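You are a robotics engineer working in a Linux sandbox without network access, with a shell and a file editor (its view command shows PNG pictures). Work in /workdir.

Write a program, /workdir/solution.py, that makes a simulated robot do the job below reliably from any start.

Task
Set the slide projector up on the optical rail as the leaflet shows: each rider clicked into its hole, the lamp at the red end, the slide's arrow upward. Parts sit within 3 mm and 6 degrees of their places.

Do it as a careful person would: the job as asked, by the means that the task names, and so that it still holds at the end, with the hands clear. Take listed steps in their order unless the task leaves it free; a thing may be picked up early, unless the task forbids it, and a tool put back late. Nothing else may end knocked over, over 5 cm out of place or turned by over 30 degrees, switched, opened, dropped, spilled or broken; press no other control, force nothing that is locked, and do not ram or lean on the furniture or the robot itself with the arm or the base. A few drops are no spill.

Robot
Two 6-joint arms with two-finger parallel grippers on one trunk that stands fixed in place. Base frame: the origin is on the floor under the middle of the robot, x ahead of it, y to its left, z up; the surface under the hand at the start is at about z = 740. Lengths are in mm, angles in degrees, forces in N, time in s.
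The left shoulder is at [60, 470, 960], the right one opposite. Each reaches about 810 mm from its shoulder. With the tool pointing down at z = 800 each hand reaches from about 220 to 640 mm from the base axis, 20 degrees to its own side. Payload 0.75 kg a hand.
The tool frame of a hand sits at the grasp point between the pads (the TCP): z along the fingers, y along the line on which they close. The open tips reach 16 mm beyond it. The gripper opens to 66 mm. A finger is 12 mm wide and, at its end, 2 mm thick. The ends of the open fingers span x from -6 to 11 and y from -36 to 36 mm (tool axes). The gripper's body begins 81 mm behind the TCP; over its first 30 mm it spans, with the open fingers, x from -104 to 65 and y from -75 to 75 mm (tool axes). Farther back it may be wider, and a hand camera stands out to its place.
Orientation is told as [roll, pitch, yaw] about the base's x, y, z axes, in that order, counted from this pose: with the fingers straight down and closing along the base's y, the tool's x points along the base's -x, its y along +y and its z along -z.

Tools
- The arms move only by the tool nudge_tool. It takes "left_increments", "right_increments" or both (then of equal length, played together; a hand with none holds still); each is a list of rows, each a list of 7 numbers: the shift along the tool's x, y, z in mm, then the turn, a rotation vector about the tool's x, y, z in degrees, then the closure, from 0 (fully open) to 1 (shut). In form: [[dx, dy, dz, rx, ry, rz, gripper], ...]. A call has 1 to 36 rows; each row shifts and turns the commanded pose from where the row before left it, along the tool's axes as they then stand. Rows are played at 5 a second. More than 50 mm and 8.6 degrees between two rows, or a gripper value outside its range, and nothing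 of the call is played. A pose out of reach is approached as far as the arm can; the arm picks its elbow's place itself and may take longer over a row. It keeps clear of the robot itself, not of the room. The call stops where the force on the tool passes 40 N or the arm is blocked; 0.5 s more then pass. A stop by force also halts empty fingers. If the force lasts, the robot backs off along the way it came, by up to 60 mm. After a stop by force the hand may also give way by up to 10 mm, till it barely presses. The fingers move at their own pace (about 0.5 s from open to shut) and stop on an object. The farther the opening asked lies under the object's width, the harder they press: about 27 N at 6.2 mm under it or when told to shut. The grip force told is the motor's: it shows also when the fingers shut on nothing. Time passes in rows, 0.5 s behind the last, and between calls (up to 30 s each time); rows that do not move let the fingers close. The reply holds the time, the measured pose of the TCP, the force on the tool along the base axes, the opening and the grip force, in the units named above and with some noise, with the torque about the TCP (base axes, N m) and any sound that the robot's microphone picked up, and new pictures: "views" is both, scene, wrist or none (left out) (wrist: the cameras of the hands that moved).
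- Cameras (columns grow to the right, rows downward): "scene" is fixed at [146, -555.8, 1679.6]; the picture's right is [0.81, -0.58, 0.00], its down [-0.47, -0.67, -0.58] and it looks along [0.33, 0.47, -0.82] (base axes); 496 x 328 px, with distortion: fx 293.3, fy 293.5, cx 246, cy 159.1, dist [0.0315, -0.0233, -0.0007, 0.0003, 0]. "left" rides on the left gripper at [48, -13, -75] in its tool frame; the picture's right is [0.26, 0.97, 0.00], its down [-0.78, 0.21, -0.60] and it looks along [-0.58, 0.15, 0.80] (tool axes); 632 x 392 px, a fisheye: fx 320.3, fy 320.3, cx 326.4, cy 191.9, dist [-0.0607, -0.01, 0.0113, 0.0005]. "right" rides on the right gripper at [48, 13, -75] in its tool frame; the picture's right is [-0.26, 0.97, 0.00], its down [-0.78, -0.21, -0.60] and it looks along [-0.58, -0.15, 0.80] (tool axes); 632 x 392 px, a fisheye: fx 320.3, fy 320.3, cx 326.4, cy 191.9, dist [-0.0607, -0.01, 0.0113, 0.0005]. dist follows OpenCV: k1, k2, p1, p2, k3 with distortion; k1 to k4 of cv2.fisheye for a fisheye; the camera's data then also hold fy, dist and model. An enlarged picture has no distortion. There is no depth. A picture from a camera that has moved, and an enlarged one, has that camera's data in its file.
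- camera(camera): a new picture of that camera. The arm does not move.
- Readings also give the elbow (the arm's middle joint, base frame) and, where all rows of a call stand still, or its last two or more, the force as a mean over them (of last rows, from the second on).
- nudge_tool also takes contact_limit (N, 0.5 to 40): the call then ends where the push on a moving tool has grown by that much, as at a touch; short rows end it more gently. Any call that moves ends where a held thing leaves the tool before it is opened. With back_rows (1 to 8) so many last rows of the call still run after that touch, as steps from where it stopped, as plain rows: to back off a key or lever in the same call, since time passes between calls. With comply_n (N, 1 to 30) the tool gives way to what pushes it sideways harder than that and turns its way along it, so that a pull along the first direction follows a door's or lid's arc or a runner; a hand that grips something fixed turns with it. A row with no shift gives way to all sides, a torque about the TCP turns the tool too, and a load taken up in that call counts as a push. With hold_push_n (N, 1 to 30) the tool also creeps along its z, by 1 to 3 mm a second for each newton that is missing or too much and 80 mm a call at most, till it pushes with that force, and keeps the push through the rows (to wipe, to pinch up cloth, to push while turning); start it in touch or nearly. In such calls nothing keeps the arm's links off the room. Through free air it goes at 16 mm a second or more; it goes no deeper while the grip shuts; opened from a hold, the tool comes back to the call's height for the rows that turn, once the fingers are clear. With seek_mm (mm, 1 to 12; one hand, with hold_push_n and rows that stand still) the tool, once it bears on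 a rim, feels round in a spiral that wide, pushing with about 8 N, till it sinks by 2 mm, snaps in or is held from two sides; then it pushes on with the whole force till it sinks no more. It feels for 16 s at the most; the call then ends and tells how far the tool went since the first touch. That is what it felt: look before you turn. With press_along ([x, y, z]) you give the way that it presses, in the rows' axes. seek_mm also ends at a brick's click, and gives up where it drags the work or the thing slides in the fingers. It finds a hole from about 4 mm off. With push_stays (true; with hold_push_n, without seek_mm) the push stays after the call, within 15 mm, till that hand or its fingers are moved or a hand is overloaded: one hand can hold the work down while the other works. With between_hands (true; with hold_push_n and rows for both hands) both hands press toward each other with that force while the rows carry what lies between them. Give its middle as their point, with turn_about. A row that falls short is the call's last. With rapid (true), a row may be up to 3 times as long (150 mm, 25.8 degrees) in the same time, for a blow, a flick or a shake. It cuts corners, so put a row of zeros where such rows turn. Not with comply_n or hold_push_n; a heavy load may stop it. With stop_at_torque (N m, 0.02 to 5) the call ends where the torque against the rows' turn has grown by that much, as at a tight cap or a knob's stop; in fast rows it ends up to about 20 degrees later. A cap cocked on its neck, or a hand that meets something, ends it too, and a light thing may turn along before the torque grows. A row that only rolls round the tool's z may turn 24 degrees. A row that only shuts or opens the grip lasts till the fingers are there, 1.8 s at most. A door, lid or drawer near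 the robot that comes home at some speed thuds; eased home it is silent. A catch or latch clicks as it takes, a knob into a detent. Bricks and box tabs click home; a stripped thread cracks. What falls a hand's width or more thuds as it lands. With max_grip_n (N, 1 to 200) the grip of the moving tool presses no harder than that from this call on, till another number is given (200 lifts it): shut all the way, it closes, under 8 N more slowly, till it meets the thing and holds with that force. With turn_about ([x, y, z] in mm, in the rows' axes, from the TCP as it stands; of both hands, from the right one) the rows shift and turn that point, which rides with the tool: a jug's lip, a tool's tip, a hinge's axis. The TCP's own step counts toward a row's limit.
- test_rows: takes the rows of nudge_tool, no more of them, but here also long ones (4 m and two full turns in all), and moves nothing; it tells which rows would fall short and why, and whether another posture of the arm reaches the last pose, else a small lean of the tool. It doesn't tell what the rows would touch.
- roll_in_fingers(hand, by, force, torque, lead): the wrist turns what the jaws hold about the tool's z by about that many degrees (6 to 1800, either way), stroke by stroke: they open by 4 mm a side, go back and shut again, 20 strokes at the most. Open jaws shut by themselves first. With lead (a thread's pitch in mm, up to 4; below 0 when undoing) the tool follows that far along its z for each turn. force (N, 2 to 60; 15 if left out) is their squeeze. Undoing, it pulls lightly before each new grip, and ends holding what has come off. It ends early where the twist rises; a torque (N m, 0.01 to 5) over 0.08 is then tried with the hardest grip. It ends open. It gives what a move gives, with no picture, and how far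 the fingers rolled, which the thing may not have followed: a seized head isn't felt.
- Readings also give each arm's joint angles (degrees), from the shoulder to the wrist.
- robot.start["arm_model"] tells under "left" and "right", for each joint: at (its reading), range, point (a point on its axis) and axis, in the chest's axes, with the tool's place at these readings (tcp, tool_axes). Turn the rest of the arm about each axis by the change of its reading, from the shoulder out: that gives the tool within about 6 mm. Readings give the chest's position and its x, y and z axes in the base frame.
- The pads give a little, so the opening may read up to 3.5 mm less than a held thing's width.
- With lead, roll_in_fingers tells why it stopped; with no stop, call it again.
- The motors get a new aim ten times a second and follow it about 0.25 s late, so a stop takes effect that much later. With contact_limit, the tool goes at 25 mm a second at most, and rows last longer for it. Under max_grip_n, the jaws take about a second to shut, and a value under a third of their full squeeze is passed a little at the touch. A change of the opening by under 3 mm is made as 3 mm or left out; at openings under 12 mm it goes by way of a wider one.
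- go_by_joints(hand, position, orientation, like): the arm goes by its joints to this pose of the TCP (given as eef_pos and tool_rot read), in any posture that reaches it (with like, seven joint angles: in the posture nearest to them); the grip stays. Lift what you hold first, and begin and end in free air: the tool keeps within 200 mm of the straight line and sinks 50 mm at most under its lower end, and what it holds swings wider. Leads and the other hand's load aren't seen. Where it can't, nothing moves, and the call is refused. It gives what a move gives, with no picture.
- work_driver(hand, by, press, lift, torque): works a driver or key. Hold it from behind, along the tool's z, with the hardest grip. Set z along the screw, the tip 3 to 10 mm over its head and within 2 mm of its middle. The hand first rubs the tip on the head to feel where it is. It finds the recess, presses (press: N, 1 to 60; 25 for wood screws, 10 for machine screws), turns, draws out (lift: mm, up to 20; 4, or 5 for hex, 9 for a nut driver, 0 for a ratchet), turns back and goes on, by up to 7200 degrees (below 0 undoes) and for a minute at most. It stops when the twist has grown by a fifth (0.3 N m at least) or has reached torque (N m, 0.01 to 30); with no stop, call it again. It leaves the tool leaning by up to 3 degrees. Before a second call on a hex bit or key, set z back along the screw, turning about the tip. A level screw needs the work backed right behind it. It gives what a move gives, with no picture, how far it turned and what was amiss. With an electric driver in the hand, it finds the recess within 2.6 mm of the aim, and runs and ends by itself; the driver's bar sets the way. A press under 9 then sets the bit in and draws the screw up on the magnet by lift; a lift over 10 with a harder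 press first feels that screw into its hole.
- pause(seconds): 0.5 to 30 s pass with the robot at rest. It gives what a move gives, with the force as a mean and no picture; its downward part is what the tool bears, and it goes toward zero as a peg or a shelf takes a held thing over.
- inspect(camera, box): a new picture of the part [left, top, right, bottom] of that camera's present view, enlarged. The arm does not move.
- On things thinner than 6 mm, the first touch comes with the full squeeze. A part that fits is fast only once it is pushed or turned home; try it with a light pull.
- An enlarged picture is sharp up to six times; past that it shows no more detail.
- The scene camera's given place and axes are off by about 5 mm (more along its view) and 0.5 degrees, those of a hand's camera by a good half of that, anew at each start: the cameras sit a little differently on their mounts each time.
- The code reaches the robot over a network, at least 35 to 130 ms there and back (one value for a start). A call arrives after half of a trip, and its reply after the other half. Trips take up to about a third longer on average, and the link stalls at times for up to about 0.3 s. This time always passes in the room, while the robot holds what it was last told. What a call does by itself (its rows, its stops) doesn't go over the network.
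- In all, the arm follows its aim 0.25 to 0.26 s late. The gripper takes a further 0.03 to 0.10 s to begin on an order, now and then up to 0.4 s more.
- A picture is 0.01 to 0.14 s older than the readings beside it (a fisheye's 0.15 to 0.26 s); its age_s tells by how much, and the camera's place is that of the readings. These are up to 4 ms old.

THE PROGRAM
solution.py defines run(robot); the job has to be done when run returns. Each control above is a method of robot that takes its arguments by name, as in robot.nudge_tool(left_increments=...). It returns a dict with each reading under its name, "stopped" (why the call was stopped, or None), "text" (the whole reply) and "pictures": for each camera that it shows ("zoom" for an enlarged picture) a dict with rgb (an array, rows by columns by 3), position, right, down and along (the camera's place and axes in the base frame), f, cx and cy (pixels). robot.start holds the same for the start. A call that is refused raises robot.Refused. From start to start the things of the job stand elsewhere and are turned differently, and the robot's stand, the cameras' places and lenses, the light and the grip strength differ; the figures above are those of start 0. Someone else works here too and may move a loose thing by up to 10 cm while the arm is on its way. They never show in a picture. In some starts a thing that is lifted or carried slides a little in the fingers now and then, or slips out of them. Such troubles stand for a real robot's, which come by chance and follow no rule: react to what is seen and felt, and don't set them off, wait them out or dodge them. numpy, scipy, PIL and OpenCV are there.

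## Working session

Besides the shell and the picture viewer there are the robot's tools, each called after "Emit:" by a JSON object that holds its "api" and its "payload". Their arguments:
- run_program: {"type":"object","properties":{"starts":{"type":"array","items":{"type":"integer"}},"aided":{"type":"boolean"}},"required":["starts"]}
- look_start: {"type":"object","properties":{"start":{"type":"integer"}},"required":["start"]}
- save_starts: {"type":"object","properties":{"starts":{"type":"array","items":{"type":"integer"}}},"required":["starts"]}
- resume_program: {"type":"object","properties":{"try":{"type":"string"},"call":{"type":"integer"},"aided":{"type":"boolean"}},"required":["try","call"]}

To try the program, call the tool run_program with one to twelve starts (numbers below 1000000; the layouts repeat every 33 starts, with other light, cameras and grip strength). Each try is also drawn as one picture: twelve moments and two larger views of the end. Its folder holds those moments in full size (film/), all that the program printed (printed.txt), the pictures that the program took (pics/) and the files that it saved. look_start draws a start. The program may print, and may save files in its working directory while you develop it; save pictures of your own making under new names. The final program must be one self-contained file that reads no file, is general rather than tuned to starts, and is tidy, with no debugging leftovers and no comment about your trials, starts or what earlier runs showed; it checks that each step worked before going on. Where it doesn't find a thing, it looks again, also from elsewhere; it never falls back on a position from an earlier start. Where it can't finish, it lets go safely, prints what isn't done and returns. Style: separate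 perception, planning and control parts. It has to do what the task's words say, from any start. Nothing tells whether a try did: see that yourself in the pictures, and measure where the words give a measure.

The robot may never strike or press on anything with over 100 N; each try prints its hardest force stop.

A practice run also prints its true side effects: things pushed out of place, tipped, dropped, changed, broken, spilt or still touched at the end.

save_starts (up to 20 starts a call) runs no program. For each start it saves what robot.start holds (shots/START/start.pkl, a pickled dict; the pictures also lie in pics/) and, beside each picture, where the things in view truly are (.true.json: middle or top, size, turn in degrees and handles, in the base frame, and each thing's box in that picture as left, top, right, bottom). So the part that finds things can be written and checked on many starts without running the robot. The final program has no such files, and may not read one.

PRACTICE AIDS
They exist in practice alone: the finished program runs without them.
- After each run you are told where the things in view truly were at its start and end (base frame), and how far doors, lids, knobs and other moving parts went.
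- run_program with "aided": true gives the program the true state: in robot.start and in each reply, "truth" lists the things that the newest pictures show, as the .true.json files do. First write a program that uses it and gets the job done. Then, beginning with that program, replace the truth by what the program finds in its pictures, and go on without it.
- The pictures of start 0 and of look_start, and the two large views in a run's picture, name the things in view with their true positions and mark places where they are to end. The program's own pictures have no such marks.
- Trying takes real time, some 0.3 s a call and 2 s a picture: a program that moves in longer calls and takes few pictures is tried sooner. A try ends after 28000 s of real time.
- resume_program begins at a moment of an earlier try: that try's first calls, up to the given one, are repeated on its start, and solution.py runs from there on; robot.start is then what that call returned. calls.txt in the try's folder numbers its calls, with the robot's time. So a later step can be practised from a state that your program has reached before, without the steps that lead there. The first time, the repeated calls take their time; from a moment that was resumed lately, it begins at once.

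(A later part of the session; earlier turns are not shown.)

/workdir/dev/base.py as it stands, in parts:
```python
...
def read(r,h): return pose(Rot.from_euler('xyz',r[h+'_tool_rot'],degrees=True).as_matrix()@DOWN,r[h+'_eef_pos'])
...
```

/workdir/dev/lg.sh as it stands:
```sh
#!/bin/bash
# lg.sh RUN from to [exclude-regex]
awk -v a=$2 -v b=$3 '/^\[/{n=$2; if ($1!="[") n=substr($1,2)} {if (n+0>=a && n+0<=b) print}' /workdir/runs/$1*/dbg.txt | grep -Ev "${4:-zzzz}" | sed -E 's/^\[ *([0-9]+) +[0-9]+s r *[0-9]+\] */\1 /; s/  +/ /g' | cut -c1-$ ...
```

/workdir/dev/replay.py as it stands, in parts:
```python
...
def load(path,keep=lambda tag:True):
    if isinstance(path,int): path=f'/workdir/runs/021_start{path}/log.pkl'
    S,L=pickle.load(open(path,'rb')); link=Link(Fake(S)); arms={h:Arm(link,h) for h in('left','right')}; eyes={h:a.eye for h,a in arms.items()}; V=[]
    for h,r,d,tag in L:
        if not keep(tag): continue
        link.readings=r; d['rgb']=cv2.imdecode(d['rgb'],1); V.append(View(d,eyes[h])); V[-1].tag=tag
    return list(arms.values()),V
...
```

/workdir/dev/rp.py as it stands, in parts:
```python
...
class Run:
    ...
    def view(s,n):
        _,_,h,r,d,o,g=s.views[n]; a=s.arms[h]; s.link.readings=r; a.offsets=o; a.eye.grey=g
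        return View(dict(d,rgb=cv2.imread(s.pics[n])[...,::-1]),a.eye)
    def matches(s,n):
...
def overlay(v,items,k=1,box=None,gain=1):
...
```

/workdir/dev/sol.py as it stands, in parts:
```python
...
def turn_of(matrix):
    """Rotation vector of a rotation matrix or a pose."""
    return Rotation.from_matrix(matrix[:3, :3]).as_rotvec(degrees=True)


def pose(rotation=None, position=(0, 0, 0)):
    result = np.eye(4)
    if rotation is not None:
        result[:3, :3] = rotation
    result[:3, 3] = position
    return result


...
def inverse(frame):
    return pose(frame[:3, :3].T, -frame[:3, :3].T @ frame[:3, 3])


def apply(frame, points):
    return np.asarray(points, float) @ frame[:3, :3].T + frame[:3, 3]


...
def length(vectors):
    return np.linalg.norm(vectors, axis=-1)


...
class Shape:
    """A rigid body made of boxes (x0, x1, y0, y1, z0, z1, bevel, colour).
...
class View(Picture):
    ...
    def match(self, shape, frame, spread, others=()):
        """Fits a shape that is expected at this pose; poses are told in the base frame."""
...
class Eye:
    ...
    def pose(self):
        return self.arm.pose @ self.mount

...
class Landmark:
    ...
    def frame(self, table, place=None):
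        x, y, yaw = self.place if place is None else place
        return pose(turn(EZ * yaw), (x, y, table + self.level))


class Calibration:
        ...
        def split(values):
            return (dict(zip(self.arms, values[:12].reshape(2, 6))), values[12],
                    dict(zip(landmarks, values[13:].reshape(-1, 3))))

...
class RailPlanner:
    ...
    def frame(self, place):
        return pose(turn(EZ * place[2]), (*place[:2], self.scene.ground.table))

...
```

```bash
cd /workdir/dev; W=150 ./lg.sh 026_start143 436 500 ' inch|travel|fingers'| head -50; W=150 ./lg.sh 026_start143 520 535 ' inch|travel|fingers'; W=150 ./lg.sh 026_start143 604 630 ' inch|travel|fingers'
```

```text
437 match #437 holder sup 0.92 n 85 col 0.58 [ 0.8 -0.5 -0.1 -0.2 -0.2 0.3]
443 gripped 13.0 pad [-0.6 0.4 39.9]
447 match #447 holder sup 0.84 n 87 col 0.58 [-0.5 -0.2 0.7 -0.1 -0.2 0.1]
447 plan holder [ 557.9 -320.2 809.6] held 0.5 right pinch 0 slant -2 q [16 44 67 0 70 19] -> holder at station 4 right pinch 0 slant -0 q [48 29 94 0
449 match #449 holder sup 0.86 n 81 col 0.62 [ 0. 0.1 -0.3 0.1 0.1 0. ]
449 match #449 assembly sup 0.66 n 685 [ 0.3 -0.3 0. -0.3 0.2 -0. ]
449 match #449 assembly sup 0.72 n 21 [0.3 4.7 0.7 0.1 0. 0.1]
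451 match #451 holder sup 0.91 n 88 col 0.53 [-0. -0.1 0.2 -0.1 -0.1 -0. ]
451 match #451 assembly sup 0.54 n 29 [-0.6 0.7 0. 0.1 0. -0.5]
458 lean 9 [ 361.6 -134.9 797.9] F [1.9 1.2 8.1]
459 lean 12 [ 361.5 -135.1 797.9] F [0.9 0.5 8.9]
459 offer MISS [ 1.2 1. 18.6] F [0.9 0.5 8.9] spot [ 0.5 0. 18.6]
463 match #463 holder sup 0.90 n 89 col 0.56 [-0.2 0.2 -3.2 0.4 0.2 0.1]
463 match #463 assembly sup 0.65 n 30 [ 0.2 -0. 0. -0.1 0. -0.2]
463 probe [ 0. -1.] [[-0.08306019937413112, 0.4654236061073789]]
470 lean 9 [ 359.7 -135.5 797.8] F [3.5 3.6 8.1]
471 lean 12 [ 359.6 -135.6 797.8] F [2.9 2. 9.1]
471 offer MISS [ 0.3 0.7 18.5] F [2.9 2. 9.1] spot [ 0.3 0.4 18.7]
475 match #475 holder sup 0.89 n 86 col 0.54 [ 0.2 0.3 -0.1 0.3 -0.2 0.1]
475 match #475 assembly sup 0.64 n 34 [ 0.2 -0.2 -0. -0.1 0. 0. ]
475 probe [1.5 0. ] [[-0.08306019937413112, 0.4654236061073789], [-0.4409222236860444, -0.7198525141797631]]
482 lean 9 [ 360.7 -137.5 798.2] F [2.7 1.6 5.2]
483 lean 12 [ 360.6 -137.5 798.1] F [3. 2.7 8.3]
483 offer MISS [ 0.6 0.5 18.8] F [3. 2.7 8.3] spot [-0.2 -0.5 19.1]
487 match #487 holder sup 0.91 n 81 col 0.68 [ 0.4 -0.4 0. -0.6 -0.5 0.1]
487 match #487 assembly sup 0.67 n 21 [-0.1 -0.2 -0. 0.1 0. -0.2]
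487 probe [-1.2 1. ] [[-0.08306019937413112, 0.4654236061073789], [-0.4409222236860444, -0.7198525141797631], [1.8781263584012606, -0.2677157449234641
496 lean 9 [ 361. -134.6 797.9] F [6.4 4.9 8.2]
497 lean 12 [ 361. -134.7 797.9] F [3. 2.8 7.4]
497 offer MISS [ 0.2 0.3 18.6] F [3. 2.8 7.4] spot [-0.3 -0.2 18.7]
520 lean 12 [ 364.1 -137.3 797.7] F [2.9 1.9 9.3]
520 offer MISS [ 0.3 -0.3 18.2] F [2.9 1.9 9.3] spot [-0.5 -1.5 20.1]
522 TROUBLE the holder at station 4 did not go in
523 plan holder [ 363.5 -138. 856.1] held 0.5 right pinch 0 slant -2 q [47 26 89 1 66 47] -> holder at station 4 right pinch 0 slant -1 q [48 29 94 1 
525 match #525 holder sup 0.86 n 80 col 0.65 [-0.1 0.1 -0.1 0.2 0.3 -0.1]
525 match #525 assembly sup 0.67 n 687 [-0. -0.1 0.2 -0.2 0.2 -0.1]
525 match #525 assembly sup 0.68 n 21 [0.4 3.8 0.5 0.1 0. 0.1]
527 match #527 holder sup 0.88 n 88 col 0.57 [-0.1 -0. 0.2 -0.1 0. -0.1]
527 match #527 assembly sup 0.65 n 24 [-0.5 1.5 0.2 0.2 -0.1 -0.3]
534 lean 9 [ 359.8 -135.3 797.8] F [2.4 1.6 6.9]
535 lean 12 [ 359.7 -135.4 797.7] F [ 0.5 0.7 10.1]
535 offer MISS [-0.1 0.8 18.2] F [ 0.5 0.7 10.1] spot [-0.9 -0.2 18.7]
604 lean 12 [ 363.6 -135.3 798. ] F [3. 1.7 7.3]
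604 offer MISS [ 0.7 0. 18. ] F [3. 1.7 7.3] spot [-0. -0.5 19.1]
606 TROUBLE the holder at station 4 did not go in
607 plan holder [ 365.9 -132.6 867.6] held 0.5 right pinch 0 slant -2 q [47 27 86 1 69 47] -> holder at station 4 right pinch 0 slant -1 q [48 29 94 1
609 match #609 holder sup 0.87 n 79 col 0.62 [ 0.1 -0. -0.2 -0. -0. 0. ]
609 match #609 assembly sup 0.68 n 676 [ 0.3 0.3 -0. -0.1 0.2 -0. ]
609 match #609 assembly sup 0.55 n 30 [ 0.1 -0.1 -0. 0. 0. -0.1]
611 match #611 holder sup 0.86 n 88 col 0.64 [-0. 0. 0.2 -0. -0. -0. ]
611 match #611 assembly sup 0.78 n 31 [-0.3 0.8 0.1 0.2 -0. 0. ]
618 lean 9 [ 355. -137. 793.1] F [ 2.6 1.6 -0.6]
618 offer IN [-0.4 -0.7 14.5] F [ 2.6 1.6 -0.6] spot [-1. -0.3 18.6]
622 lean 8 [ 355.2 -136.5 778. ] F [4.6 5.2 4.1]
623 lean 2 [ 354.8 -136.9 778. ] F [ 1.4 2.5 -1.4]
623 home True [-0.5 -0.6 -0.6] F [ 1.4 2.5 -1.4]
626 match #626 assembly sup 0.80 n 331 [-0.2 0.3 0.2 0.1 0.3 0.2]
626 match #626 assembly sup 0.83 n 31 [ 0. -0. 0.1 0.1 -0. -0.6]
626 match #626 holder sup 0.92 n 82 col 0.66 [ 0.2 0.1 -0.5 -0.5 -0. 0.1]
626 PUT holder [ 355.3 -136.1 816.1] tilt 0 holder at station 4 [ 0.2 0.1 -0.5 -0.5 -0. 0.1] gap -0.5
626 SEATED holder at station 4 gap -0.5 
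626 plan screen [ 533.8 -475.2 801.9] 0.1 right pinch 0 slant 7 q [ 0 29 93 0 50 3] -> screen at station 5 right pinch 0 slant 8 q [ 41 11 115 -7 49 4
630 match #630 screen sup 0.94 n 59 col 0.84 [ 0.2 0.2 -1. 0.1 -0.1 0.1]
```

```bash
cd /workdir/dev; grep -E "PUT|plan holder" ../runs/026_start138/dbg.txt | cut -c1-130 | head -32; W=170 ./lg.sh 026_start145 395 430 ' inch|travel|fingers'; grep -E "PUT holder|PUT yell" ../runs/026_start145/dbg.txt | cut -c1-130
```

```text
[  42   69s r 135] PUT screen [ 583.7 -441.7  805.4] tilt 0
[  44   74s r 141] PUT blue lens [ 409.8 -437.6  774.6] tilt 1
[  46   78s r 146] PUT red lens [ 561.6 -360.2  773.3] tilt 1
[  48   82s r 153] PUT slide [ 411.5 -356.9  773.6] tilt 1
[  50   86s r 158] PUT rider [ 522.5 -288.1  769.9] tilt 0
[  52   89s r 164] PUT holder [ 602.  -285.7  786.3] tilt 1
[  54   93s r 171] PUT rider [ 403.1 -187.   761.6] tilt 1
[  57  102s r 179] PUT rider [320.3 201.2 764.9] tilt 19
[  59  106s r 185] PUT holder [576.3 221.2 784.3] tilt 0
[  61  110s r 191] PUT rider [505.4 245.3 768.2] tilt 0
[  63  113s r 195] PUT rider [419.2 297.9 768.3] tilt 0
[  65  117s r 201] PUT yellow filter [582. 376. 771.] tilt 0
[  67  120s r 207] PUT holder [452.1 398.  785. ] tilt 0
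[  69  123s r 213] PUT lamp [469.4 408.  792.7] tilt 0
[ 311  444s r 532] PUT lamp [396.9  63.8 824.8] tilt 1 lamp at station 1 [ 0.1  0.1 -0.3  0.5  0.1  0.2] gap -0.3
[ 311  444s r 533] plan holder [452.1 398.  785. ]  1.7 left pinch 2 slant 7 q [   5   23  107    5   56 -147] -> holder at statio
[ 311  444s r 533] plan holder [576.3 221.2 784.3]  1.3 left pinch 3 slant 7 q [ 25  47  63   7  67 -70] -> holder at station 2  l
[ 325  460s r 545] plan holder [574.5 219.2 805.9] held 0.1 left pinch 3 slant 7 q [ 25  46  60   7  73 -69] -> holder at station 
[ 345  481s r 573] PUT holder [398.6   0.3 816.7] tilt 0 holder at station 2 [-0.2 -0.2 -0.3  0.2  0.1 -0.5] gap -0.3
[ 345  481s r 573] plan holder [452.1 398.  785. ]  1.9 left pinch 2 slant 15 q [   3   27  101    9   65 -151] -> holder at stati
[ 357  510s r 595] PUT holder [579.3 296.1 784. ] tilt 0
[ 357  510s r 595] plan holder [579.3 296.1 784. ]  1.4 left pinch 3 slant 15 q [ 14  41  75  16  62 -86] -> holder at station 3  
[ 371  527s r 609] plan holder [577.3 294.6 804.6] held 0.3 left pinch 3 slant 15 q [ 14  40  72  16  67 -84] -> holder at station
[ 391  549s r 636] PUT holder [398.6 -52.  817. ] tilt 0 holder at station 3 [-0.3 -0.2 -0.1 -0.1  0.1 -0.8] gap -0.1
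[ 391  549s r 637] plan holder [ 602.  -285.7  786.3]  0.6 right pinch 0 slant 8 q [20 50 61 -3 61 22] -> holder at station 4  rig
[ 408  572s r 653] plan holder [ 600.2 -287.7  806.6] held 0.5 right pinch 0 slant 6 q [19 51 55 -3 69 22] -> holder at station 4 
[ 444  607s r 694] PUT holder [ 399.4 -115.1  815.9] tilt 1 holder at station 4 [-0.  -0.5 -1.1 -0.5  0.2 -0.4] gap -1.1
[ 479  648s r 740] PUT screen [ 400.3 -212.6  834.4] tilt 1 screen at station 5 [-0.4  0.1 -0.7  0.2  0.5  0.4] gap -0.7
[ 515  694s r 790] PUT yellow filter [396.8  43.6 846.5] tilt 0 yellow filter at station 1 [ 0.2 -0.2  0.4  0.2  0.4 -0. ] gap 0.4
[ 547  740s r 844] PUT blue lens [396.7  -1.  846.9] tilt 0 blue lens at station 2 [-0.5  0.6  0.8  0.2 -0.1  0.4] gap 0.8
[ 579  779s r 890] PUT slide [398.2 -52.9 847.7] tilt 0 slide at station 3 [-0.6 -0.2  1.6  0.   0.   0.1] gap 1.6
[ 614  821s r 947] PUT red lens [ 398.6 -115.5  847.5] tilt 0 red lens at station 4 [ 0.2 -0.6  1.5  0.2 -0.  -0.4] gap 1.5
395 recognise #395 holder 0.43 [233. 375.5 760.2] tilt 89
419 recognise #419 holder 0.85 [532.6 219.4 785.2] tilt 1
419 PUT holder [532.6 219.4 785.2] tilt 1
419 plan holder [532.6 219.4 785.2] 2.7 left pinch 3 slant 15 q [ 24 37 83 16 54 -73] -> holder at station 3 left pinch 3 slant 15 q [ 61 54 43 8 70 -31]
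423 match #423 holder sup 0.94 n 129 col 0.89 [-0.7 0.1 1.6 0. 0.5 0.2]
429 gripped 8.1 pad [ 0.7 25.4 63.8]
[  74  122s r 229] PUT holder [ 577.  -425.5  784.9] tilt 0
[  85  145s r 253] PUT holder [534.  144.6 785.7] tilt 0
[  89  152s r 260] PUT holder [330.9 300.7 785.7] tilt 0
[  91  156s r 265] PUT yellow filter [530.7 300.5 771.7] tilt 0
[ 379  520s r 632] PUT holder [361.8 -34.3 818.1] tilt 1 holder at station 2 [-0.1 -0.2  0.3 -0.5  0.5  0.2] gap 0.3
[ 419  597s r 695] PUT holder [532.6 219.4 785.2] tilt 1
[ 453  636s r 740] PUT holder [362.1 -85.9 817.1] tilt 0 holder at station 3 [-0.3 -0.3 -0.7 -0.3 -0.1 -0.4] gap -0.7
[ 514  701s r 809] PUT holder [ 362.2 -149.4  817.2] tilt 0 holder at station 4 [ 0.2 -0.4 -0.6  0.2  0.2  0.2] gap -0.6
[ 590  792s r 918] PUT yellow filter [362.8   9.  847.8] tilt 0 yellow filter at station 1 [-0.3  0.1  1.  -0.3  0.3  0.3] gap 1.0
```

```bash
cd /workdir/dev; W=190 ./lg.sh 026_start143 306 333; python3 ov.py 026_start143 449,451,463 1 3
```

```text
306 travel [0.2 0.9 1.6] 0.4 slack [0.08, 0.85, 0.5]
307 match #307 assembly sup 0.78 n 166 [ 0.2 -0.2 0.6 -0.4 -0.1 0.2]
307 match #307 assembly sup 0.67 n 100 [-0.2 -0. -0.4 0.1 0. 0. ]
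307 SEATED rider at station 5 gap -0.1 clicked
307 plan lamp [392.4 431.3 771.6] 7.6 left pinch 11 slant 17 q [ 19 18 126 -29 35 115] -> [500. 46. 764.6] HALT left pinch 11 slant 30 q [ 57 64 43 -29 59 69]
308 travel [-0.6 -0.7 1.7] 0.8 slack [0.08, 0.85, 0.5]
309 fingers 66 -> 65.9
310 travel [-0.1 -0.1 -0. ] 0.2 slack [0.08, 0.85, 0.5]
311 travel [-3.1 1. -3.4] 0.6 slack [0.04, 0.69, 0.52]
312 match #312 lamp sup 0.80 n 196 col 0.75 [-0.4 -0.3 -0.9 0.1 0.1 -0.1]
313 travel [-0.5 0.2 -1.9] 0.3 slack [0.04, 0.69, 0.52]
314 match #314 lamp sup 0.78 n 183 col 0.73 [ 0.3 -0.1 0.7 -0. 0. -0. ]
315 inch z807.8 [-1.9 0.4 -1.3] F [-0.6 0.1 2.3]
316 inch z800.1 [0.3 0.1 0.4] F [-4.5 1.3 1.4]
317 inch z792.4 [ 0.9 -0.7 0.6] F [-3. 0.8 1.4]
318 inch z785.7 [ 1.5 -0.5 0.7] F [-4.3 1.8 1.6]
319 inch z779.0 [-0.8 -0. -0.9] F [ 0.8 -0.1 3. ]
320 fingers 0 -> 57.3
320 gripped 57.3 pad [ 2.1 17.1 62.2]
321 inch z774.9 [ 3.1 -0.7 -0.9] F [-0.2 0.5 -4.6]
322 inch z783.6 [0.9 0.3 0.5] F [ 4.3 -0.8 -4. ]
323 inch z792.2 [-0.7 0.7 -0.4] F [ 4.1 -0.3 -4.5]
324 match #324 lamp sup 0.77 n 144 col 0.83 [ 0.7 -0.4 -1.1 -0.4 0. 0.2]
324 plan lamp [390.5 433.4 796.7] held 6.1 left pinch 11 slant 16 q [ 19 15 125 -25 40 110] -> [500. 46. 764.6] HALT left pinch 11 slant 30 q [ 57 65 41 -29 60 68]
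325 travel [-2.7 0.4 -1.9] 0.7 slack [0.05, 0.69, 0.55]
326 match #326 lamp sup 0.78 n 131 col 0.84 [-1.3 0.3 -0.1 0.2 -0.1 -3.2]
327 travel [-1.1 1.9 -5.5] 1.2 slack [0.05, 0.69, 0.55]
328 inch z775.9 [-0.2 0.4 0.2] F [ 8.2 -12. -4.4]
329 inch z768.9 [-0.8 1.7 -2.7] F [ 5.3 -8.9 -3.4]
330 inch z763.9 [ 3.9 -6.2 16. ] F [-6.1 10.7 1. ]
331 fingers 66 -> 65.9
332 travel [-2.1 1.4 -4. ] 0.3 slack [0.05, 0.69, 0.54]
332 plan lamp [502.6 -4.1 781.3] 2.7 right pinch 1 slant 44 q [ 33 53 69 56 45 -94] -> lamp at station 1 right pinch 1 slant -45 q [51 35 89 59 32 95]
333 travel [ 1.3 1.4 -1.1] 0.4 slack [0.05, 0.69, 0.54]
```

View /workdir/tmp/a.png

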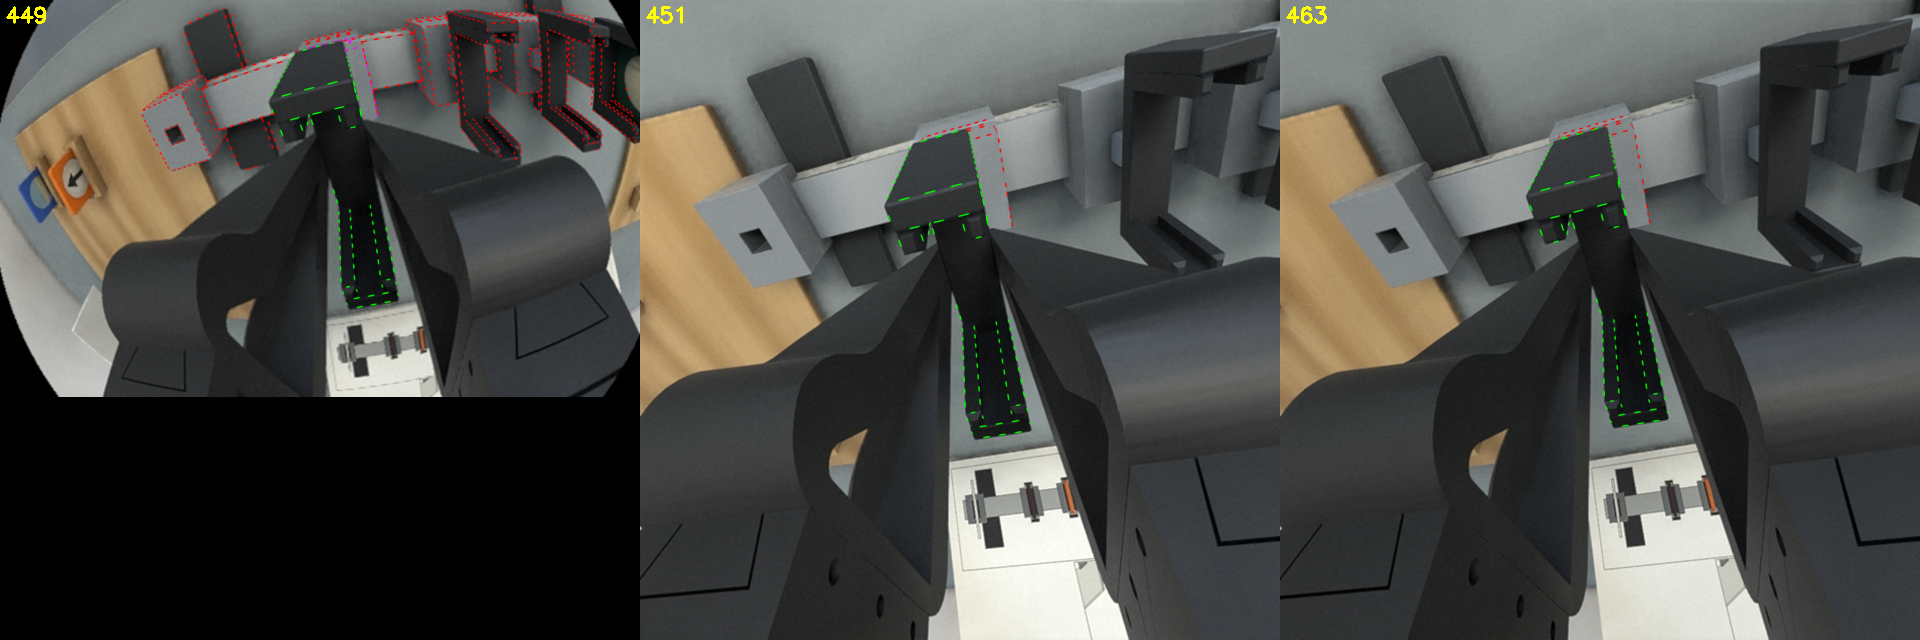

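```bash
cd /workdir
cd dev; cat > t31.py <<'E'
from rp import *
import os,re
def near(shape,r):
    s=Shape([]); s.low,s.high=shape.low,shape.high; s.edges=shape.edges[length(shape.edges[:,:2])<r]; return s
def nums(s): return np.array([float(x) for x in s.split()])
rows=[]
for d in sorted(glob.glob('../runs/026_*'))[int(sys.argv[1])::2]:
    R=Run(os.path.basename(d)); L=open(d+'/dbg.txt').read().split('\n'); pics=[]; tip=None; kind=None
    for l in L:
        m=re.search(r'match #(\d+) assembly',l)
        if m and int(m[1]) not in pics: pics.append(int(m[1]))
        m=re.search(r'plan (.*?) \[.*held',l)
        if m: pics=[]; kind=m[1]
        m=re.search(r'lean 2 \[(.*?)\]',l)
        if m: tip=nums(m[1])
        if 'home True' in l:
            g,z=pics[0],pics[-1]; M=R.matches(g); Z=R.matches(z); vg,vz=R.view(g),R.view(z)
            A=M[1]; held=[(Z[0].shape,Z[0].fit)]; res={}
            res['glanceA']=A.fit; res['glanceH']=M[2].fit; res['used']=Z[-1].fit
            res['glanceN']=vg.match(near(A.shape,90),A.fit,[1,1,1,.4,.4,.6],A.others).frame
            za=vz.match(A.shape,A.fit,[1.5,1.5,1,.4,.4,.6],held).frame; res['zoomA']=za
            res['zoomN']=vz.match(near(A.shape,90),A.fit,[1.5,1.5,1,.4,.4,.6],held).frame
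            w=.4 if kind in('rider','holder','lamp','screen') else 1
            res['zoomAH']=vz.match(Z[-1].shape,za,[.8,.8,.8,w,w,.6],Z[-1].others).frame
            rows.append((d[-3:],kind,z,{k:apply(inverse(f),tip) for k,f in res.items()}))
pickle.dump(rows,open(f'../tmp/seat{sys.argv[1]}.pkl','wb'))
E
time (OMP_NUM_THREADS=1 python3 t31.py 0 & OMP_NUM_THREADS=1 python3 t31.py 1; wait)
cat > t32.py <<'E'
from rp import *
rows=sum([pickle.load(open(f'../tmp/seat{i}.pkl','rb')) for i in (0,1)],[])
for ks in (['rider'],['lamp'],['holder'],['screen'],['yellow filter'],['blue lens','slide','red lens']):
    rr=[r for r in rows if r[1] in ks]; print(ks,len(rr))
    for k in rr[0][3]:
        E=np.array([r[3][k] for r in rr]); print('   %-8s'%k,'med',np.median(E,0),'rms',np.sqrt((np.clip(E[:,:2],-3,3)**2).mean(0)),'max',abs(E[:,:2]).max(0))
E
python3 t32.py
```

```text
['rider'] 60
   glanceA  med [-0.12  0.13  0.03] rms [0.64 0.6 ] max [1.86 2.52]
   glanceH  med [-0.04  0.14 -0.11] rms [0.66 0.65] max [1.94 2.33]
   used     med [ 0.1   0.07 -0.03] rms [0.59 0.42] max [1.44 1.73]
   glanceN  med [-0.22  0.17 -0.03] rms [0.66 0.6 ] max [2.04 2.48]
   zoomA    med [0.01 0.02 0.17] rms [0.5  0.43] max [1.34 1.73]
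   zoomN    med [ 0.07 -0.02  0.18] rms [0.51 0.42] max [1.34 1.73]
   zoomAH   med [0.09 0.01 0.1 ] rms [0.55 0.41] max [1.32 1.68]
['lamp'] 15
   glanceA  med [ 0.08  0.16 -0.22] rms [1.   0.63] max [2.84 1.02]
   glanceH  med [ 0.22  0.2  -0.49] rms [0.99 0.63] max [2.84 1.02]
   used     med [-0.07  0.04 -0.53] rms [0.99 0.57] max [2.84 1.02]
   glanceN  med [ 0.11  0.18 -0.54] rms [1.   0.63] max [2.83 1.14]
   zoomA    med [-0.25  0.07 -0.43] rms [1.04 0.56] max [2.53 1.09]
   zoomN    med [-0.15  0.15 -0.62] rms [1.02 0.58] max [2.55 1.27]
   zoomAH   med [-0.1  -0.01 -0.6 ] rms [0.99 0.53] max [2.53 1.09]
['holder'] 36
   glanceA  med [0.   0.04 0.05] rms [0.73 0.74] max [1.62 2.86]
   glanceH  med [-0.12  0.03  0.09] rms [0.57 0.75] max [1.37 2.71]
   used     med [-0.2  -0.23 -0.11] rms [0.54 0.9 ] max [1.41 2.39]
   glanceN  med [0.   0.02 0.02] rms [0.63 0.74] max [1.45 2.9 ]
   zoomA    med [ 0.01 -0.22 -0.09] rms [0.59 0.88] max [1.55 2.51]
   zoomN    med [ 0.04 -0.22 -0.27] rms [0.49 0.89] max [1.09 2.52]
   zoomAH   med [-0.17 -0.18  0.01] rms [0.52 0.89] max [1.33 2.43]
['screen'] 12
   glanceA  med [-0.13  0.42  2.94] rms [0.8 0.8] max [2.03 1.65]
   glanceH  med [-0.25  0.45  2.25] rms [0.96 0.99] max [2.65 1.93]
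   used     med [0.12 0.38 2.12] rms [0.83 0.65] max [1.87 1.49]
   glanceN  med [-0.29  0.36  3.09] rms [0.92 0.78] max [2.39 1.66]
   zoomA    med [0.24 0.26 3.13] rms [0.79 0.52] max [1.66 1.42]
   zoomN    med [0.09 0.15 2.85] rms [0.76 0.55] max [1.54 1.4 ]
   zoomAH   med [0.14 0.21 2.89] rms [0.82 0.54] max [1.85 1.43]
['yellow filter'] 13
   glanceA  med [ 0.25 -0.41  0.66] rms [1.2  1.13] max [3.36 3.56]
   glanceH  med [ 0.72 -0.71  0.87] rms [1.34 1.16] max [2.45 4.09]
   used     med [ 0.76 -0.98  0.43] rms [1.21 1.28] max [2.   5.44]
   glanceN  med [ 0.14 -0.58  0.87] rms [1.22 1.08] max [2.35 4.05]
   zoomA    med [-0.2  -0.75  0.7 ] rms [1.19 1.17] max [3.83 3.07]
   zoomN    med [ 0.02 -0.55  0.24] rms [1.42 1.18] max [7.67 4.83]
   zoomAH   med [ 0.27 -0.95  0.21] rms [1.26 1.26] max [5.51 5.  ]
['blue lens', 'slide', 'red lens'] 36
   glanceA  med [-0.35 -0.33  0.6 ] rms [1.01 0.62] max [2.89 1.4 ]
   glanceH  med [-0.19 -0.25  0.9 ] rms [0.96 0.6 ] max [2.38 1.34]
   used     med [-0.12 -0.08  0.78] rms [0.88 0.53] max [1.89 0.99]
   glanceN  med [-0.4  -0.33  0.6 ] rms [1.05 0.62] max [2.89 1.37]
   zoomA    med [-0.15 -0.07  0.41] rms [0.9  0.52] max [2.18 1.01]
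   zoomN    med [-0.25 -0.11  0.49] rms [0.92 0.53] max [2.2  0.97]
   zoomAH   med [-0.16 -0.09  0.77] rms [0.88 0.53] max [1.88 0.99]
real	2m22.753s
user	4m35.858s
sys	0m1.198s
```

```bash
cd /workdir/dev; for r in 132 133 135 139 142; do grep -E "screen sup|gripped [234]\.|offer" ../runs/026_start$r/dbg.txt | awk '/screen sup/{f=1} f{print}' | grep -B0 -E "screen|gripped" | sed -E 's/^\[ *([0-9]+) +[0-9]+s r *[0-9]+\] */\1 /; s/  +/ /g' | head -7 | cut -c1-110; echo; done; W=150 ./lg.sh 026_start142 518 545
```

```text
566 match #566 screen sup 0.96 n 83 col 0.91 [-0.2 1.8 -0.3 0.1 0.1 -0.1]
572 gripped 3.0 pad [-0.7 -0.9 77.4]
576 match #576 screen sup 0.75 n 65 col 0.87 [-0.9 -0.8 2.4 0.1 -0.1 0. ]
578 match #578 screen sup 0.77 n 51 col 0.89 [ 0.2 -0.6 1.6 0. -0.1 -0.4]
580 match #580 screen sup 0.82 n 63 col 0.88 [-0.3 0.5 -0.1 0.2 0.3 -0.3]
--
590 match #590 screen sup 0.82 n 62 col 0.88 [ 0.1 -0.2 -0.1 -0.2 -0.2 0.3]

469 match #469 screen sup 0.97 n 84 col 0.90 [ 1.3 -1. 0.3 0.2 -0.3 0.1]
475 gripped 2.9 pad [ 0.6 -2.3 77.6]
479 match #479 screen sup 0.75 n 66 col 0.78 [ 0.4 0.1 0.7 -0.3 0.3 0.1]
481 match #481 screen sup 0.87 n 47 col 0.76 [-0.2 1.4 0.8 0.7 0.1 -0.2]
483 match #483 screen sup 0.85 n 64 col 0.80 [ 0.3 -1.1 0.2 -0.6 -0.1 0.1]
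--
497 match #497 screen sup 0.98 n 83 col 0.90 [ 0.1 -0. -0.4 -0.6 -0.1 1. ]

533 match #533 screen sup 0.96 n 82 col 0.91 [ 0.6 -1.5 -0.3 0.1 -0.3 -0.2]
539 gripped 2.7 pad [ 0.6 -0.1 77.6]
543 match #543 screen sup 0.82 n 47 col 0.79 [0.4 0.5 0.3 0.1 0.3 0.2]
545 match #545 screen sup 0.92 n 34 col 0.86 [-0.1 -0.1 0.9 -0.2 0.1 -0. ]
547 match #547 screen sup 0.92 n 47 col 0.83 [0.2 0. 0.7 0. 0. 0.1]
--
562 match #562 screen sup 0.99 n 67 col 0.89 [-0. 0.1 -0.8 0.1 -0.3 0.8]

459 match #459 screen sup 0.83 n 109 col 0.91 [ 1. -1.8 -0.2 -0.3 0. 0.1]
465 gripped 2.9 pad [ 0.3 -0.7 77. ]
469 match #469 screen sup 0.70 n 66 col 0.89 [ 0.3 -0.4 1.9 0.3 -0. -0.6]
471 match #471 screen sup 0.87 n 49 col 0.92 [ 0.7 -0.9 1.2 -0.3 -0.5 -0.2]
473 match #473 screen sup 0.86 n 62 col 0.87 [-0.3 0.7 0.7 0.4 0.1 -0. ]
--
483 match #483 screen sup 0.86 n 62 col 0.88 [ 0. 0. 0.3 0. -0.1 0. ]

508 match #508 screen sup 0.81 n 111 col 0.92 [-0.1 -0.2 0.1 0.1 -0.1 -0. ]
514 gripped 3.0 pad [-0.3 1. 71.4]
518 match #518 screen sup 0.74 n 45 col 0.86 [-1.6 -1.3 0.6 -1.7 2.3 0.1]
520 match #520 screen sup 0.74 n 29 col 0.86 [-0.1 0.4 0.3 0.3 -0.2 -0.3]
522 match #522 screen sup 0.78 n 60 col 0.78 [ 0.8 0.7 4.9 0.7 -1.1 -0.9]
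524 match #524 screen sup 0.82 n 56 col 0.79 [-0.2 -0.2 1.7 -0.3 0.4 0.2]
--

518 match #518 screen sup 0.74 n 45 col 0.86 [-1.6 -1.3 0.6 -1.7 2.3 0.1]
518 plan screen [ 641.2 -379.3 828.6] held 0.1 right pinch 0 slant 7 q [ 9 51 48 -1 75 9] -> screen at station 5 right pinch 0 slant 7 q [37 35 77 0 6
519 travel [-0.7 0.9 -2.7] 0.3 slack [0.04, 0.79, 0.38]
520 match #520 screen sup 0.74 n 29 col 0.86 [-0.1 0.4 0.3 0.3 -0.2 -0.3]
520 match #520 assembly sup 0.61 n 365 [-0. -0.5 0.8 0.2 0.2 0.2]
520 match #520 assembly sup 0.60 n 29 [-0.2 -0.9 1.1 0.1 0. 0.5]
521 travel [-1.2 -1. -4.4] 0.3 slack [0.04, 0.79, 0.38]
522 match #522 screen sup 0.78 n 60 col 0.78 [ 0.8 0.7 4.9 0.7 -1.1 -0.9]
522 match #522 assembly sup 0.67 n 39 [ 0.1 0.5 0.2 0.2 -0.2 0.5]
523 travel [-0.1 -0.7 -0.3] 0.4 slack [0.04, 0.79, 0.38]
524 match #524 screen sup 0.82 n 56 col 0.79 [-0.2 -0.2 1.7 -0.3 0.4 0.2]
524 match #524 assembly sup 0.69 n 41 [ 0.1 0.2 0.2 0.1 -0.1 0.3]
525 inch z810.9 [0.5 0.1 1.8] F [-2.3 -2. 0.8]
526 inch z807.5 [-0.2 1.2 -0.1] F [-2.1 -2.6 -0.5]
527 inch z805.6 [-0.1 1.4 1.1] F [2.8 2.9 2. ]
528 inch z804.6 [-0. 1.6 2. ] F [4.7 4.1 5.6]
529 inch z804.1 [0.2 1.6 2.4] F [3.7 3.7 6.8]
530 inch z803.8 [0.4 1.5 2.6] F [4.3 3.7 8.5]
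531 inch z803.6 [0.4 1.2 2.8] F [ 3. 4. 10.5]
532 inch z803.5 [0.6 1.2 2.9] F [ 1.4 3.1 12.5]
533 inch z801.9 [1.1 1.3 4.3] F [ 1.2 2.3 16.3]
533 offer MISS [ 1.1 1.3 25.4] F [ 1.2 2.3 16.3] spot [ 1.1 1.3 25.4]
534 inch z818.2 [ -1.3 -5.6 -11.9] F [-5.5 -2.9 -0.2]
535 inch z835.2 [ 4.8 -2.2 4.6] F [-4.8 -4.1 -1.6]
536 travel [-0.2 -1.4 -1. ] 0.6 slack [0.09, 0.79, 0.46]
537 match #537 screen sup 0.79 n 54 col 0.74 [ 0.2 -0.2 0.7 -0.3 -0. -0. ]
537 match #537 assembly sup 0.65 n 43 [ 0.6 -0.6 -0.2 0. 0.3 -0.4]
537 probe [ 0. -0.5] [[-0.8835766427749263, 1.6194165574015642]]
538 inch z811.6 [-0.2 0.1 0.3] F [3.8 3. 0.6]
539 inch z807.8 [0. 0.5 0.8] F [2. 1.8 0.9]
540 inch z805.7 [0.1 0.3 1.7] F [-4.4 -2.7 3.7]
541 inch z804.6 [-0.1 1.5 2.5] F [-6.6 -4.2 6.2]
542 inch z804.0 [0.9 2.1 3.1] F [-6.8 -4.3 7.6]
543 inch z803.6 [2. 2.2 3.4] F [5.6 4.6 7.3]
544 inch z803.4 [2.4 1.6 3.3] F [ 3.8 4.4 10. ]
545 inch z803.3 [2.2 1.6 3.6] F [ 3.9 4.4 12.4]
```

```bash
cd /workdir/dev; cat > t33.py <<'E'
from rp import *
ims=[]
for pat,n,n0 in (('026_start142',524,518),('026_start132',580,576)):
    R=Run(pat); v0=R.view(n0); g=inverse(v0.eye.arm.pose)@R.matches(n0)[0].frame; v=R.view(n); m=R.matches(n)[0]
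    ims.append(overlay(v,[(m.shape,m.fit,[]),(m.shape,v.eye.arm.pose@g,[])],k=1000/v.rgb.shape[1]))
cv2.imwrite('../tmp/a.png',np.hstack(ims))
E
python3 t33.py
```

```text
(no output)
```

View /workdir/tmp/a.png

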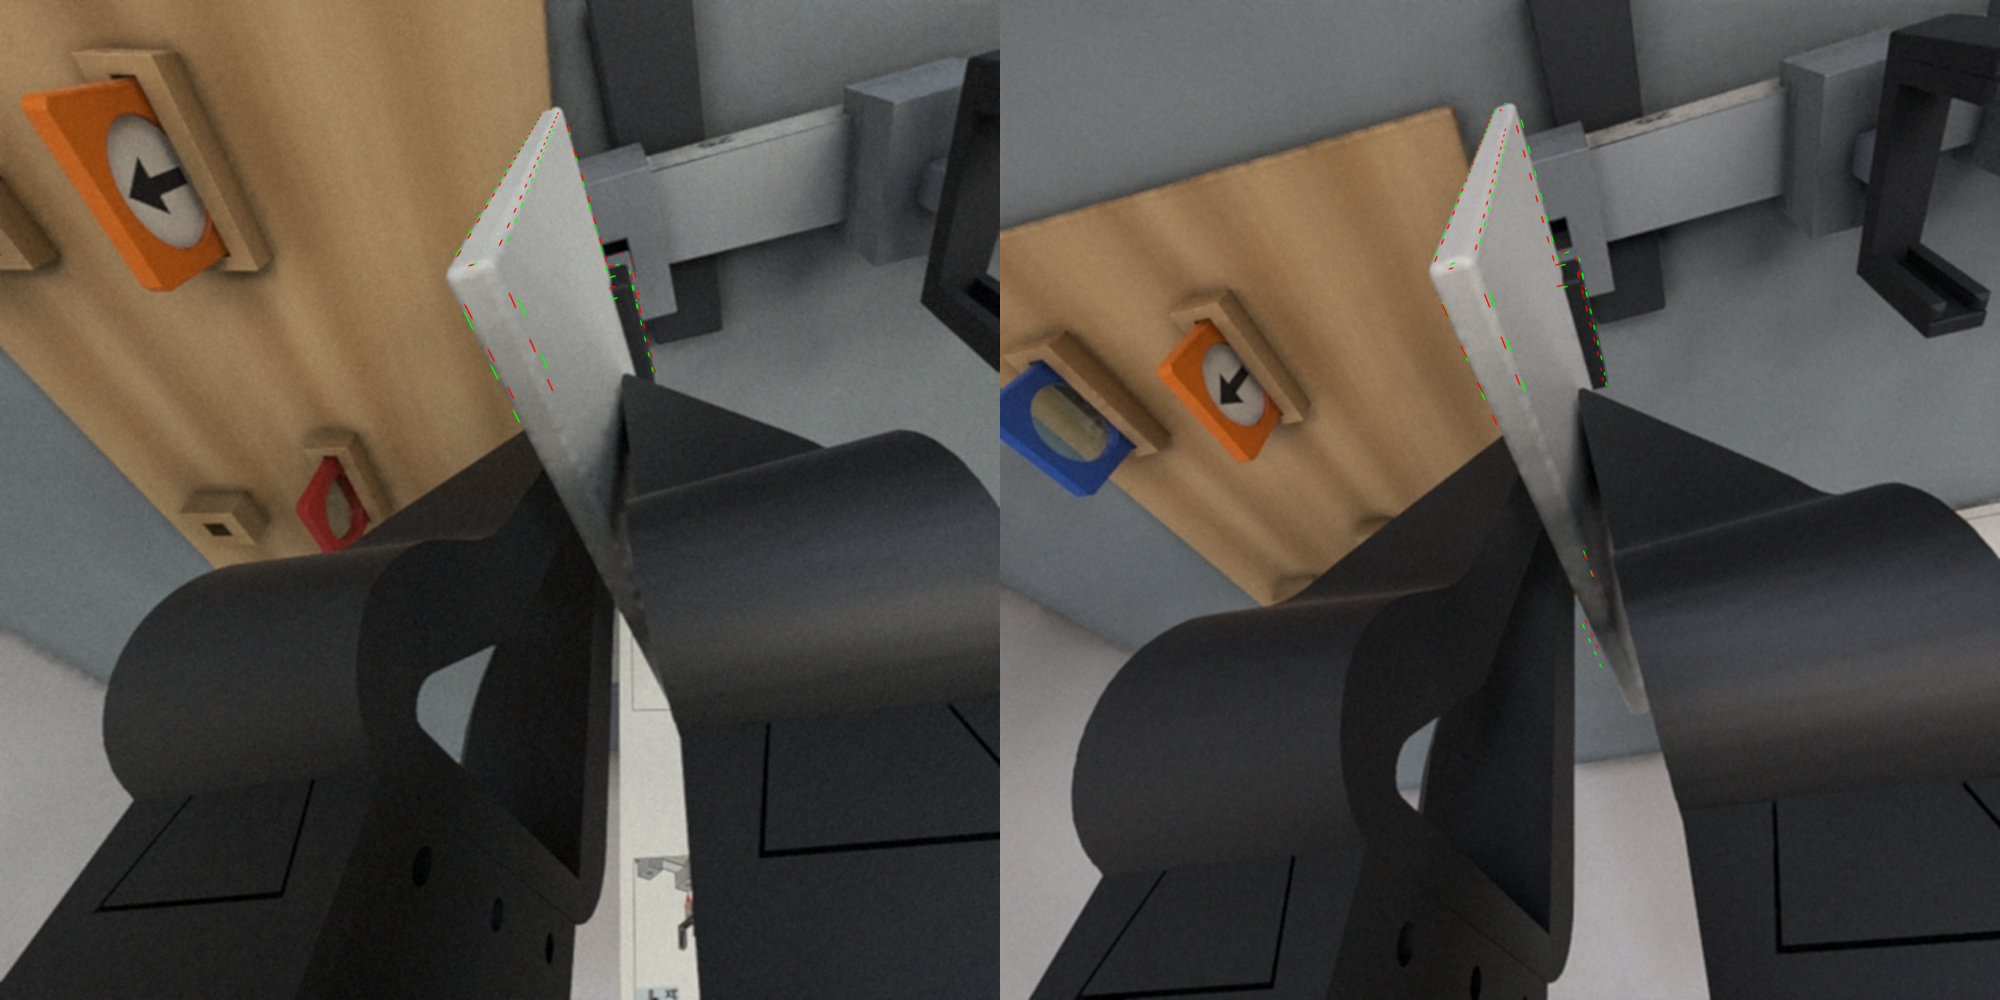

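```bash
cd /workdir/dev; cat > t34.py <<'E'
from rp import *
import os,re
for d in sorted(glob.glob('../runs/026_*')):
    R=Run(os.path.basename(d)); L=open(d+'/dbg.txt').read().split('\n'); out=[]
    for a,b in zip(L,L[1:]):
        if ' audit ' in b:
            n=int(re.search(r'#(\d+)',a)[1]); m=R.matches(n)[-1]
            if m.name=='lamp': Rr=m.frame[:3,:3]
            e=(apply(m.fit,m.shape.middle)-apply(m.frame,m.shape.middle))@Rr; t=turn_of(m.fit@inverse(m.frame))@Rr
            out.append('%s%s %+.1f,%+.1f/%+.1f,%+.1f'%(m.name[:2],'' if 'True' in b else '!',e[0],e[1],t[1],-t[0]))
    print(d[-3:],' '.join(out[:10]))
E
python3 t34.py
```

```text
Traceback (most recent call last):
  File "/workdir/dev/t34.py", line 9, in <module>
    e=(apply(m.fit,m.shape.middle)-apply(m.frame,m.shape.middle))@Rr; t=turn_of(m.fit@inverse(m.frame))@Rr
                                                                  ^^
NameError: name 'Rr' is not defined. Did you mean: 'dr'?
```

```bash
cd /workdir/dev; sed -i "s/if m.name=='lamp': Rr=/if m.name=='lamp' or not out: Rr=/" t34.py; python3 t34.py
```

```text
132 ri -0.4,+0.6/+0.0,+0.3 la! -3.9,-0.5/-3.6,-1.3 ho -0.2,+1.3/+0.1,-0.4 ho -0.4,+1.8/+0.1,-0.3 ho -0.3,+1.1/+0.4,-0.3 sc +1.1,+0.8/+1.0,+1.0 bl +0.3,-0.0/+0.4,+0.9 sl -0.6,+1.1/-0.1,+0.3 re -0.6,+0.6/+0.2,-0.6 la -6.1,+0.9/-5.3,+0.2
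133 la! -0.6,+1.6/+0.7,-0.3 ho -0.3,+1.1/-0.1,-0.4 ho -0.2,+1.2/+0.6,-0.1 ho -0.4,+1.6/+0.6,+0.0 sc +0.7,-0.0/+1.0,+0.2 ye -0.2,-0.2/-0.4,+0.2 bl -0.1,+0.1/+0.7,+0.8 sl -0.1,+0.1/+0.3,-0.8 re -0.8,+0.2/+0.1,-0.9 la -1.7,-0.0/+0.3,+0.1
134 la -1.1,+1.8/-0.2,+0.6 ho +0.3,+0.3/-0.4,-0.5 ho +0.2,-0.4/+0.3,-0.6 ho +0.0,+0.2/+0.0,-0.5 sc! -0.0,-0.0/+0.0,-0.0 ye -1.0,-1.2/-1.2,+2.0 bl +0.4,-1.2/-0.0,+0.8 sl -0.1,-0.2/+1.0,+0.0 re -0.9,-1.8/-0.4,+0.9 sc -0.3,-0.1/+0.5,-0.5
135 la -0.5,+0.6/+0.2,-0.8 ho -0.4,+1.4/+0.0,+0.0 ho -1.0,+1.2/-0.4,-1.0 ho -0.3,+1.8/+0.1,-0.4 sc +1.2,+1.2/+0.6,+0.4 ye -0.1,+0.1/+1.3,-0.8 bl -1.3,-0.8/-0.2,-0.2 sl -0.1,+1.0/+0.1,+0.3 re -0.2,+0.2/-0.1,-0.4
137 la -0.8,+0.3/-0.0,+0.4 ho -1.3,+0.9/-1.4,-0.3 ho -1.4,+1.2/-0.6,+0.8 ho -0.4,+0.2/+0.7,-0.3 sc! +0.0,+0.0/-0.0,-0.0 ye! -0.0,+0.0/-0.0,-0.0 bl +0.8,-2.2/+0.8,+1.2 sl -1.9,+0.2/-0.7,+0.1 re -2.4,-0.4/-1.2,-0.5 sc -2.7,-0.7/-0.7,-0.5
138 la! -0.8,-1.1/+0.2,-1.1 ho -0.7,+0.9/-0.4,-0.4 ho -0.6,-0.5/-0.0,-0.6 ho -0.8,-0.4/-0.2,-0.6 sc -0.2,-0.3/-0.2,+0.1 ye! +4.7,+1.0/-1.1,+2.2 bl -0.7,-1.1/-0.0,+0.1 sl -0.7,-0.0/-0.0,+0.2 re -2.1,-2.6/-0.5,+1.2 la -1.8,-0.2/+0.1,-0.6
139 la! +2.9,+1.0/+4.0,+0.4 ho -0.3,+1.4/-0.3,-0.2 ho -0.5,+1.4/-0.1,-0.1 ho -1.0,+1.1/+0.9,-0.0 sc +0.0,+2.2/-0.1,+1.1 ye! -0.0,-0.0/+0.0,-0.0 bl -0.7,+0.7/+0.1,+0.7 sl -0.9,+0.7/+0.2,+0.3 re -1.0,+0.2/-0.2,+0.2 la +2.2,+0.9/+4.1,+0.0
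140 la! -2.0,-0.1/-0.3,-0.9 ho -1.0,+0.8/-0.5,-0.0 ho -0.9,+0.7/+0.5,+0.0 ho -0.8,+0.2/+0.3,-0.1 sc -0.4,+0.9/+0.2,+0.9 ye -1.9,-1.3/-1.5,+2.7 bl -0.0,-0.5/+0.3,+0.6 sl -0.2,+0.1/+0.1,+0.4 re -1.5,-0.5/-0.4,-0.4 la -2.4,+0.0/-0.6,-0.6
142 la -1.8,-2.3/+2.2,-0.1 ho -1.9,-1.1/-0.0,-0.5 ho -2.8,-1.6/-0.6,-0.5 ho -1.0,-2.5/+0.5,-0.7 sc -0.8,-1.1/+0.3,-0.5 ye -0.4,-2.3/+0.7,-0.1 bl +0.7,-3.6/-0.0,-0.3 sl -1.3,-2.3/-0.9,-0.2 re -1.4,-1.2/-0.3,-0.6
143 la! -1.5,+2.7/-0.0,+0.5 ho -0.1,+1.4/+0.1,+0.5 ho -0.5,+1.2/+0.3,-0.4 ho -0.4,+1.7/+0.3,+0.1 sc +0.5,+0.8/+0.2,+0.6 ye -0.7,+0.5/-0.6,-0.1 bl +0.5,+0.1/+0.5,+1.1 sl -0.5,+0.3/-0.2,-0.1 re -0.2,+0.6/+0.2,-0.0 la -2.6,+1.6/-0.2,+0.9
145 la! +0.6,+1.2/+0.4,-0.4 ho -0.1,+2.2/-0.3,+0.5 ho -0.7,+1.7/-0.4,+0.3 ho +0.3,+1.9/+0.1,+0.0 sc -0.3,+0.9/-0.2,+0.5 ye! +0.8,+0.3/-0.1,-0.0 bl -1.1,+1.0/-0.5,+0.9 sl +0.1,-0.3/+0.1,-0.0 re -1.0,+1.3/-0.4,+1.0 la -1.5,+1.2/+0.5,+0.2
155 ho -0.2,+1.6/+0.1,-0.0 ho -0.4,+1.7/+0.3,+0.0 ho -0.3,+1.1/+0.1,-0.0 sc +0.5,+0.8/+0.3,+0.4 bl -0.3,+0.7/+0.3,+0.9 sl -0.4,+0.1/+0.3,+0.1 re -0.8,+0.8/+0.1,+0.4 la! -0.8,-0.0/+0.1,-0.5 ho -0.4,+1.5/-0.0,-0.0 ho -0.4,+1.8/+0.3,+0.2
```

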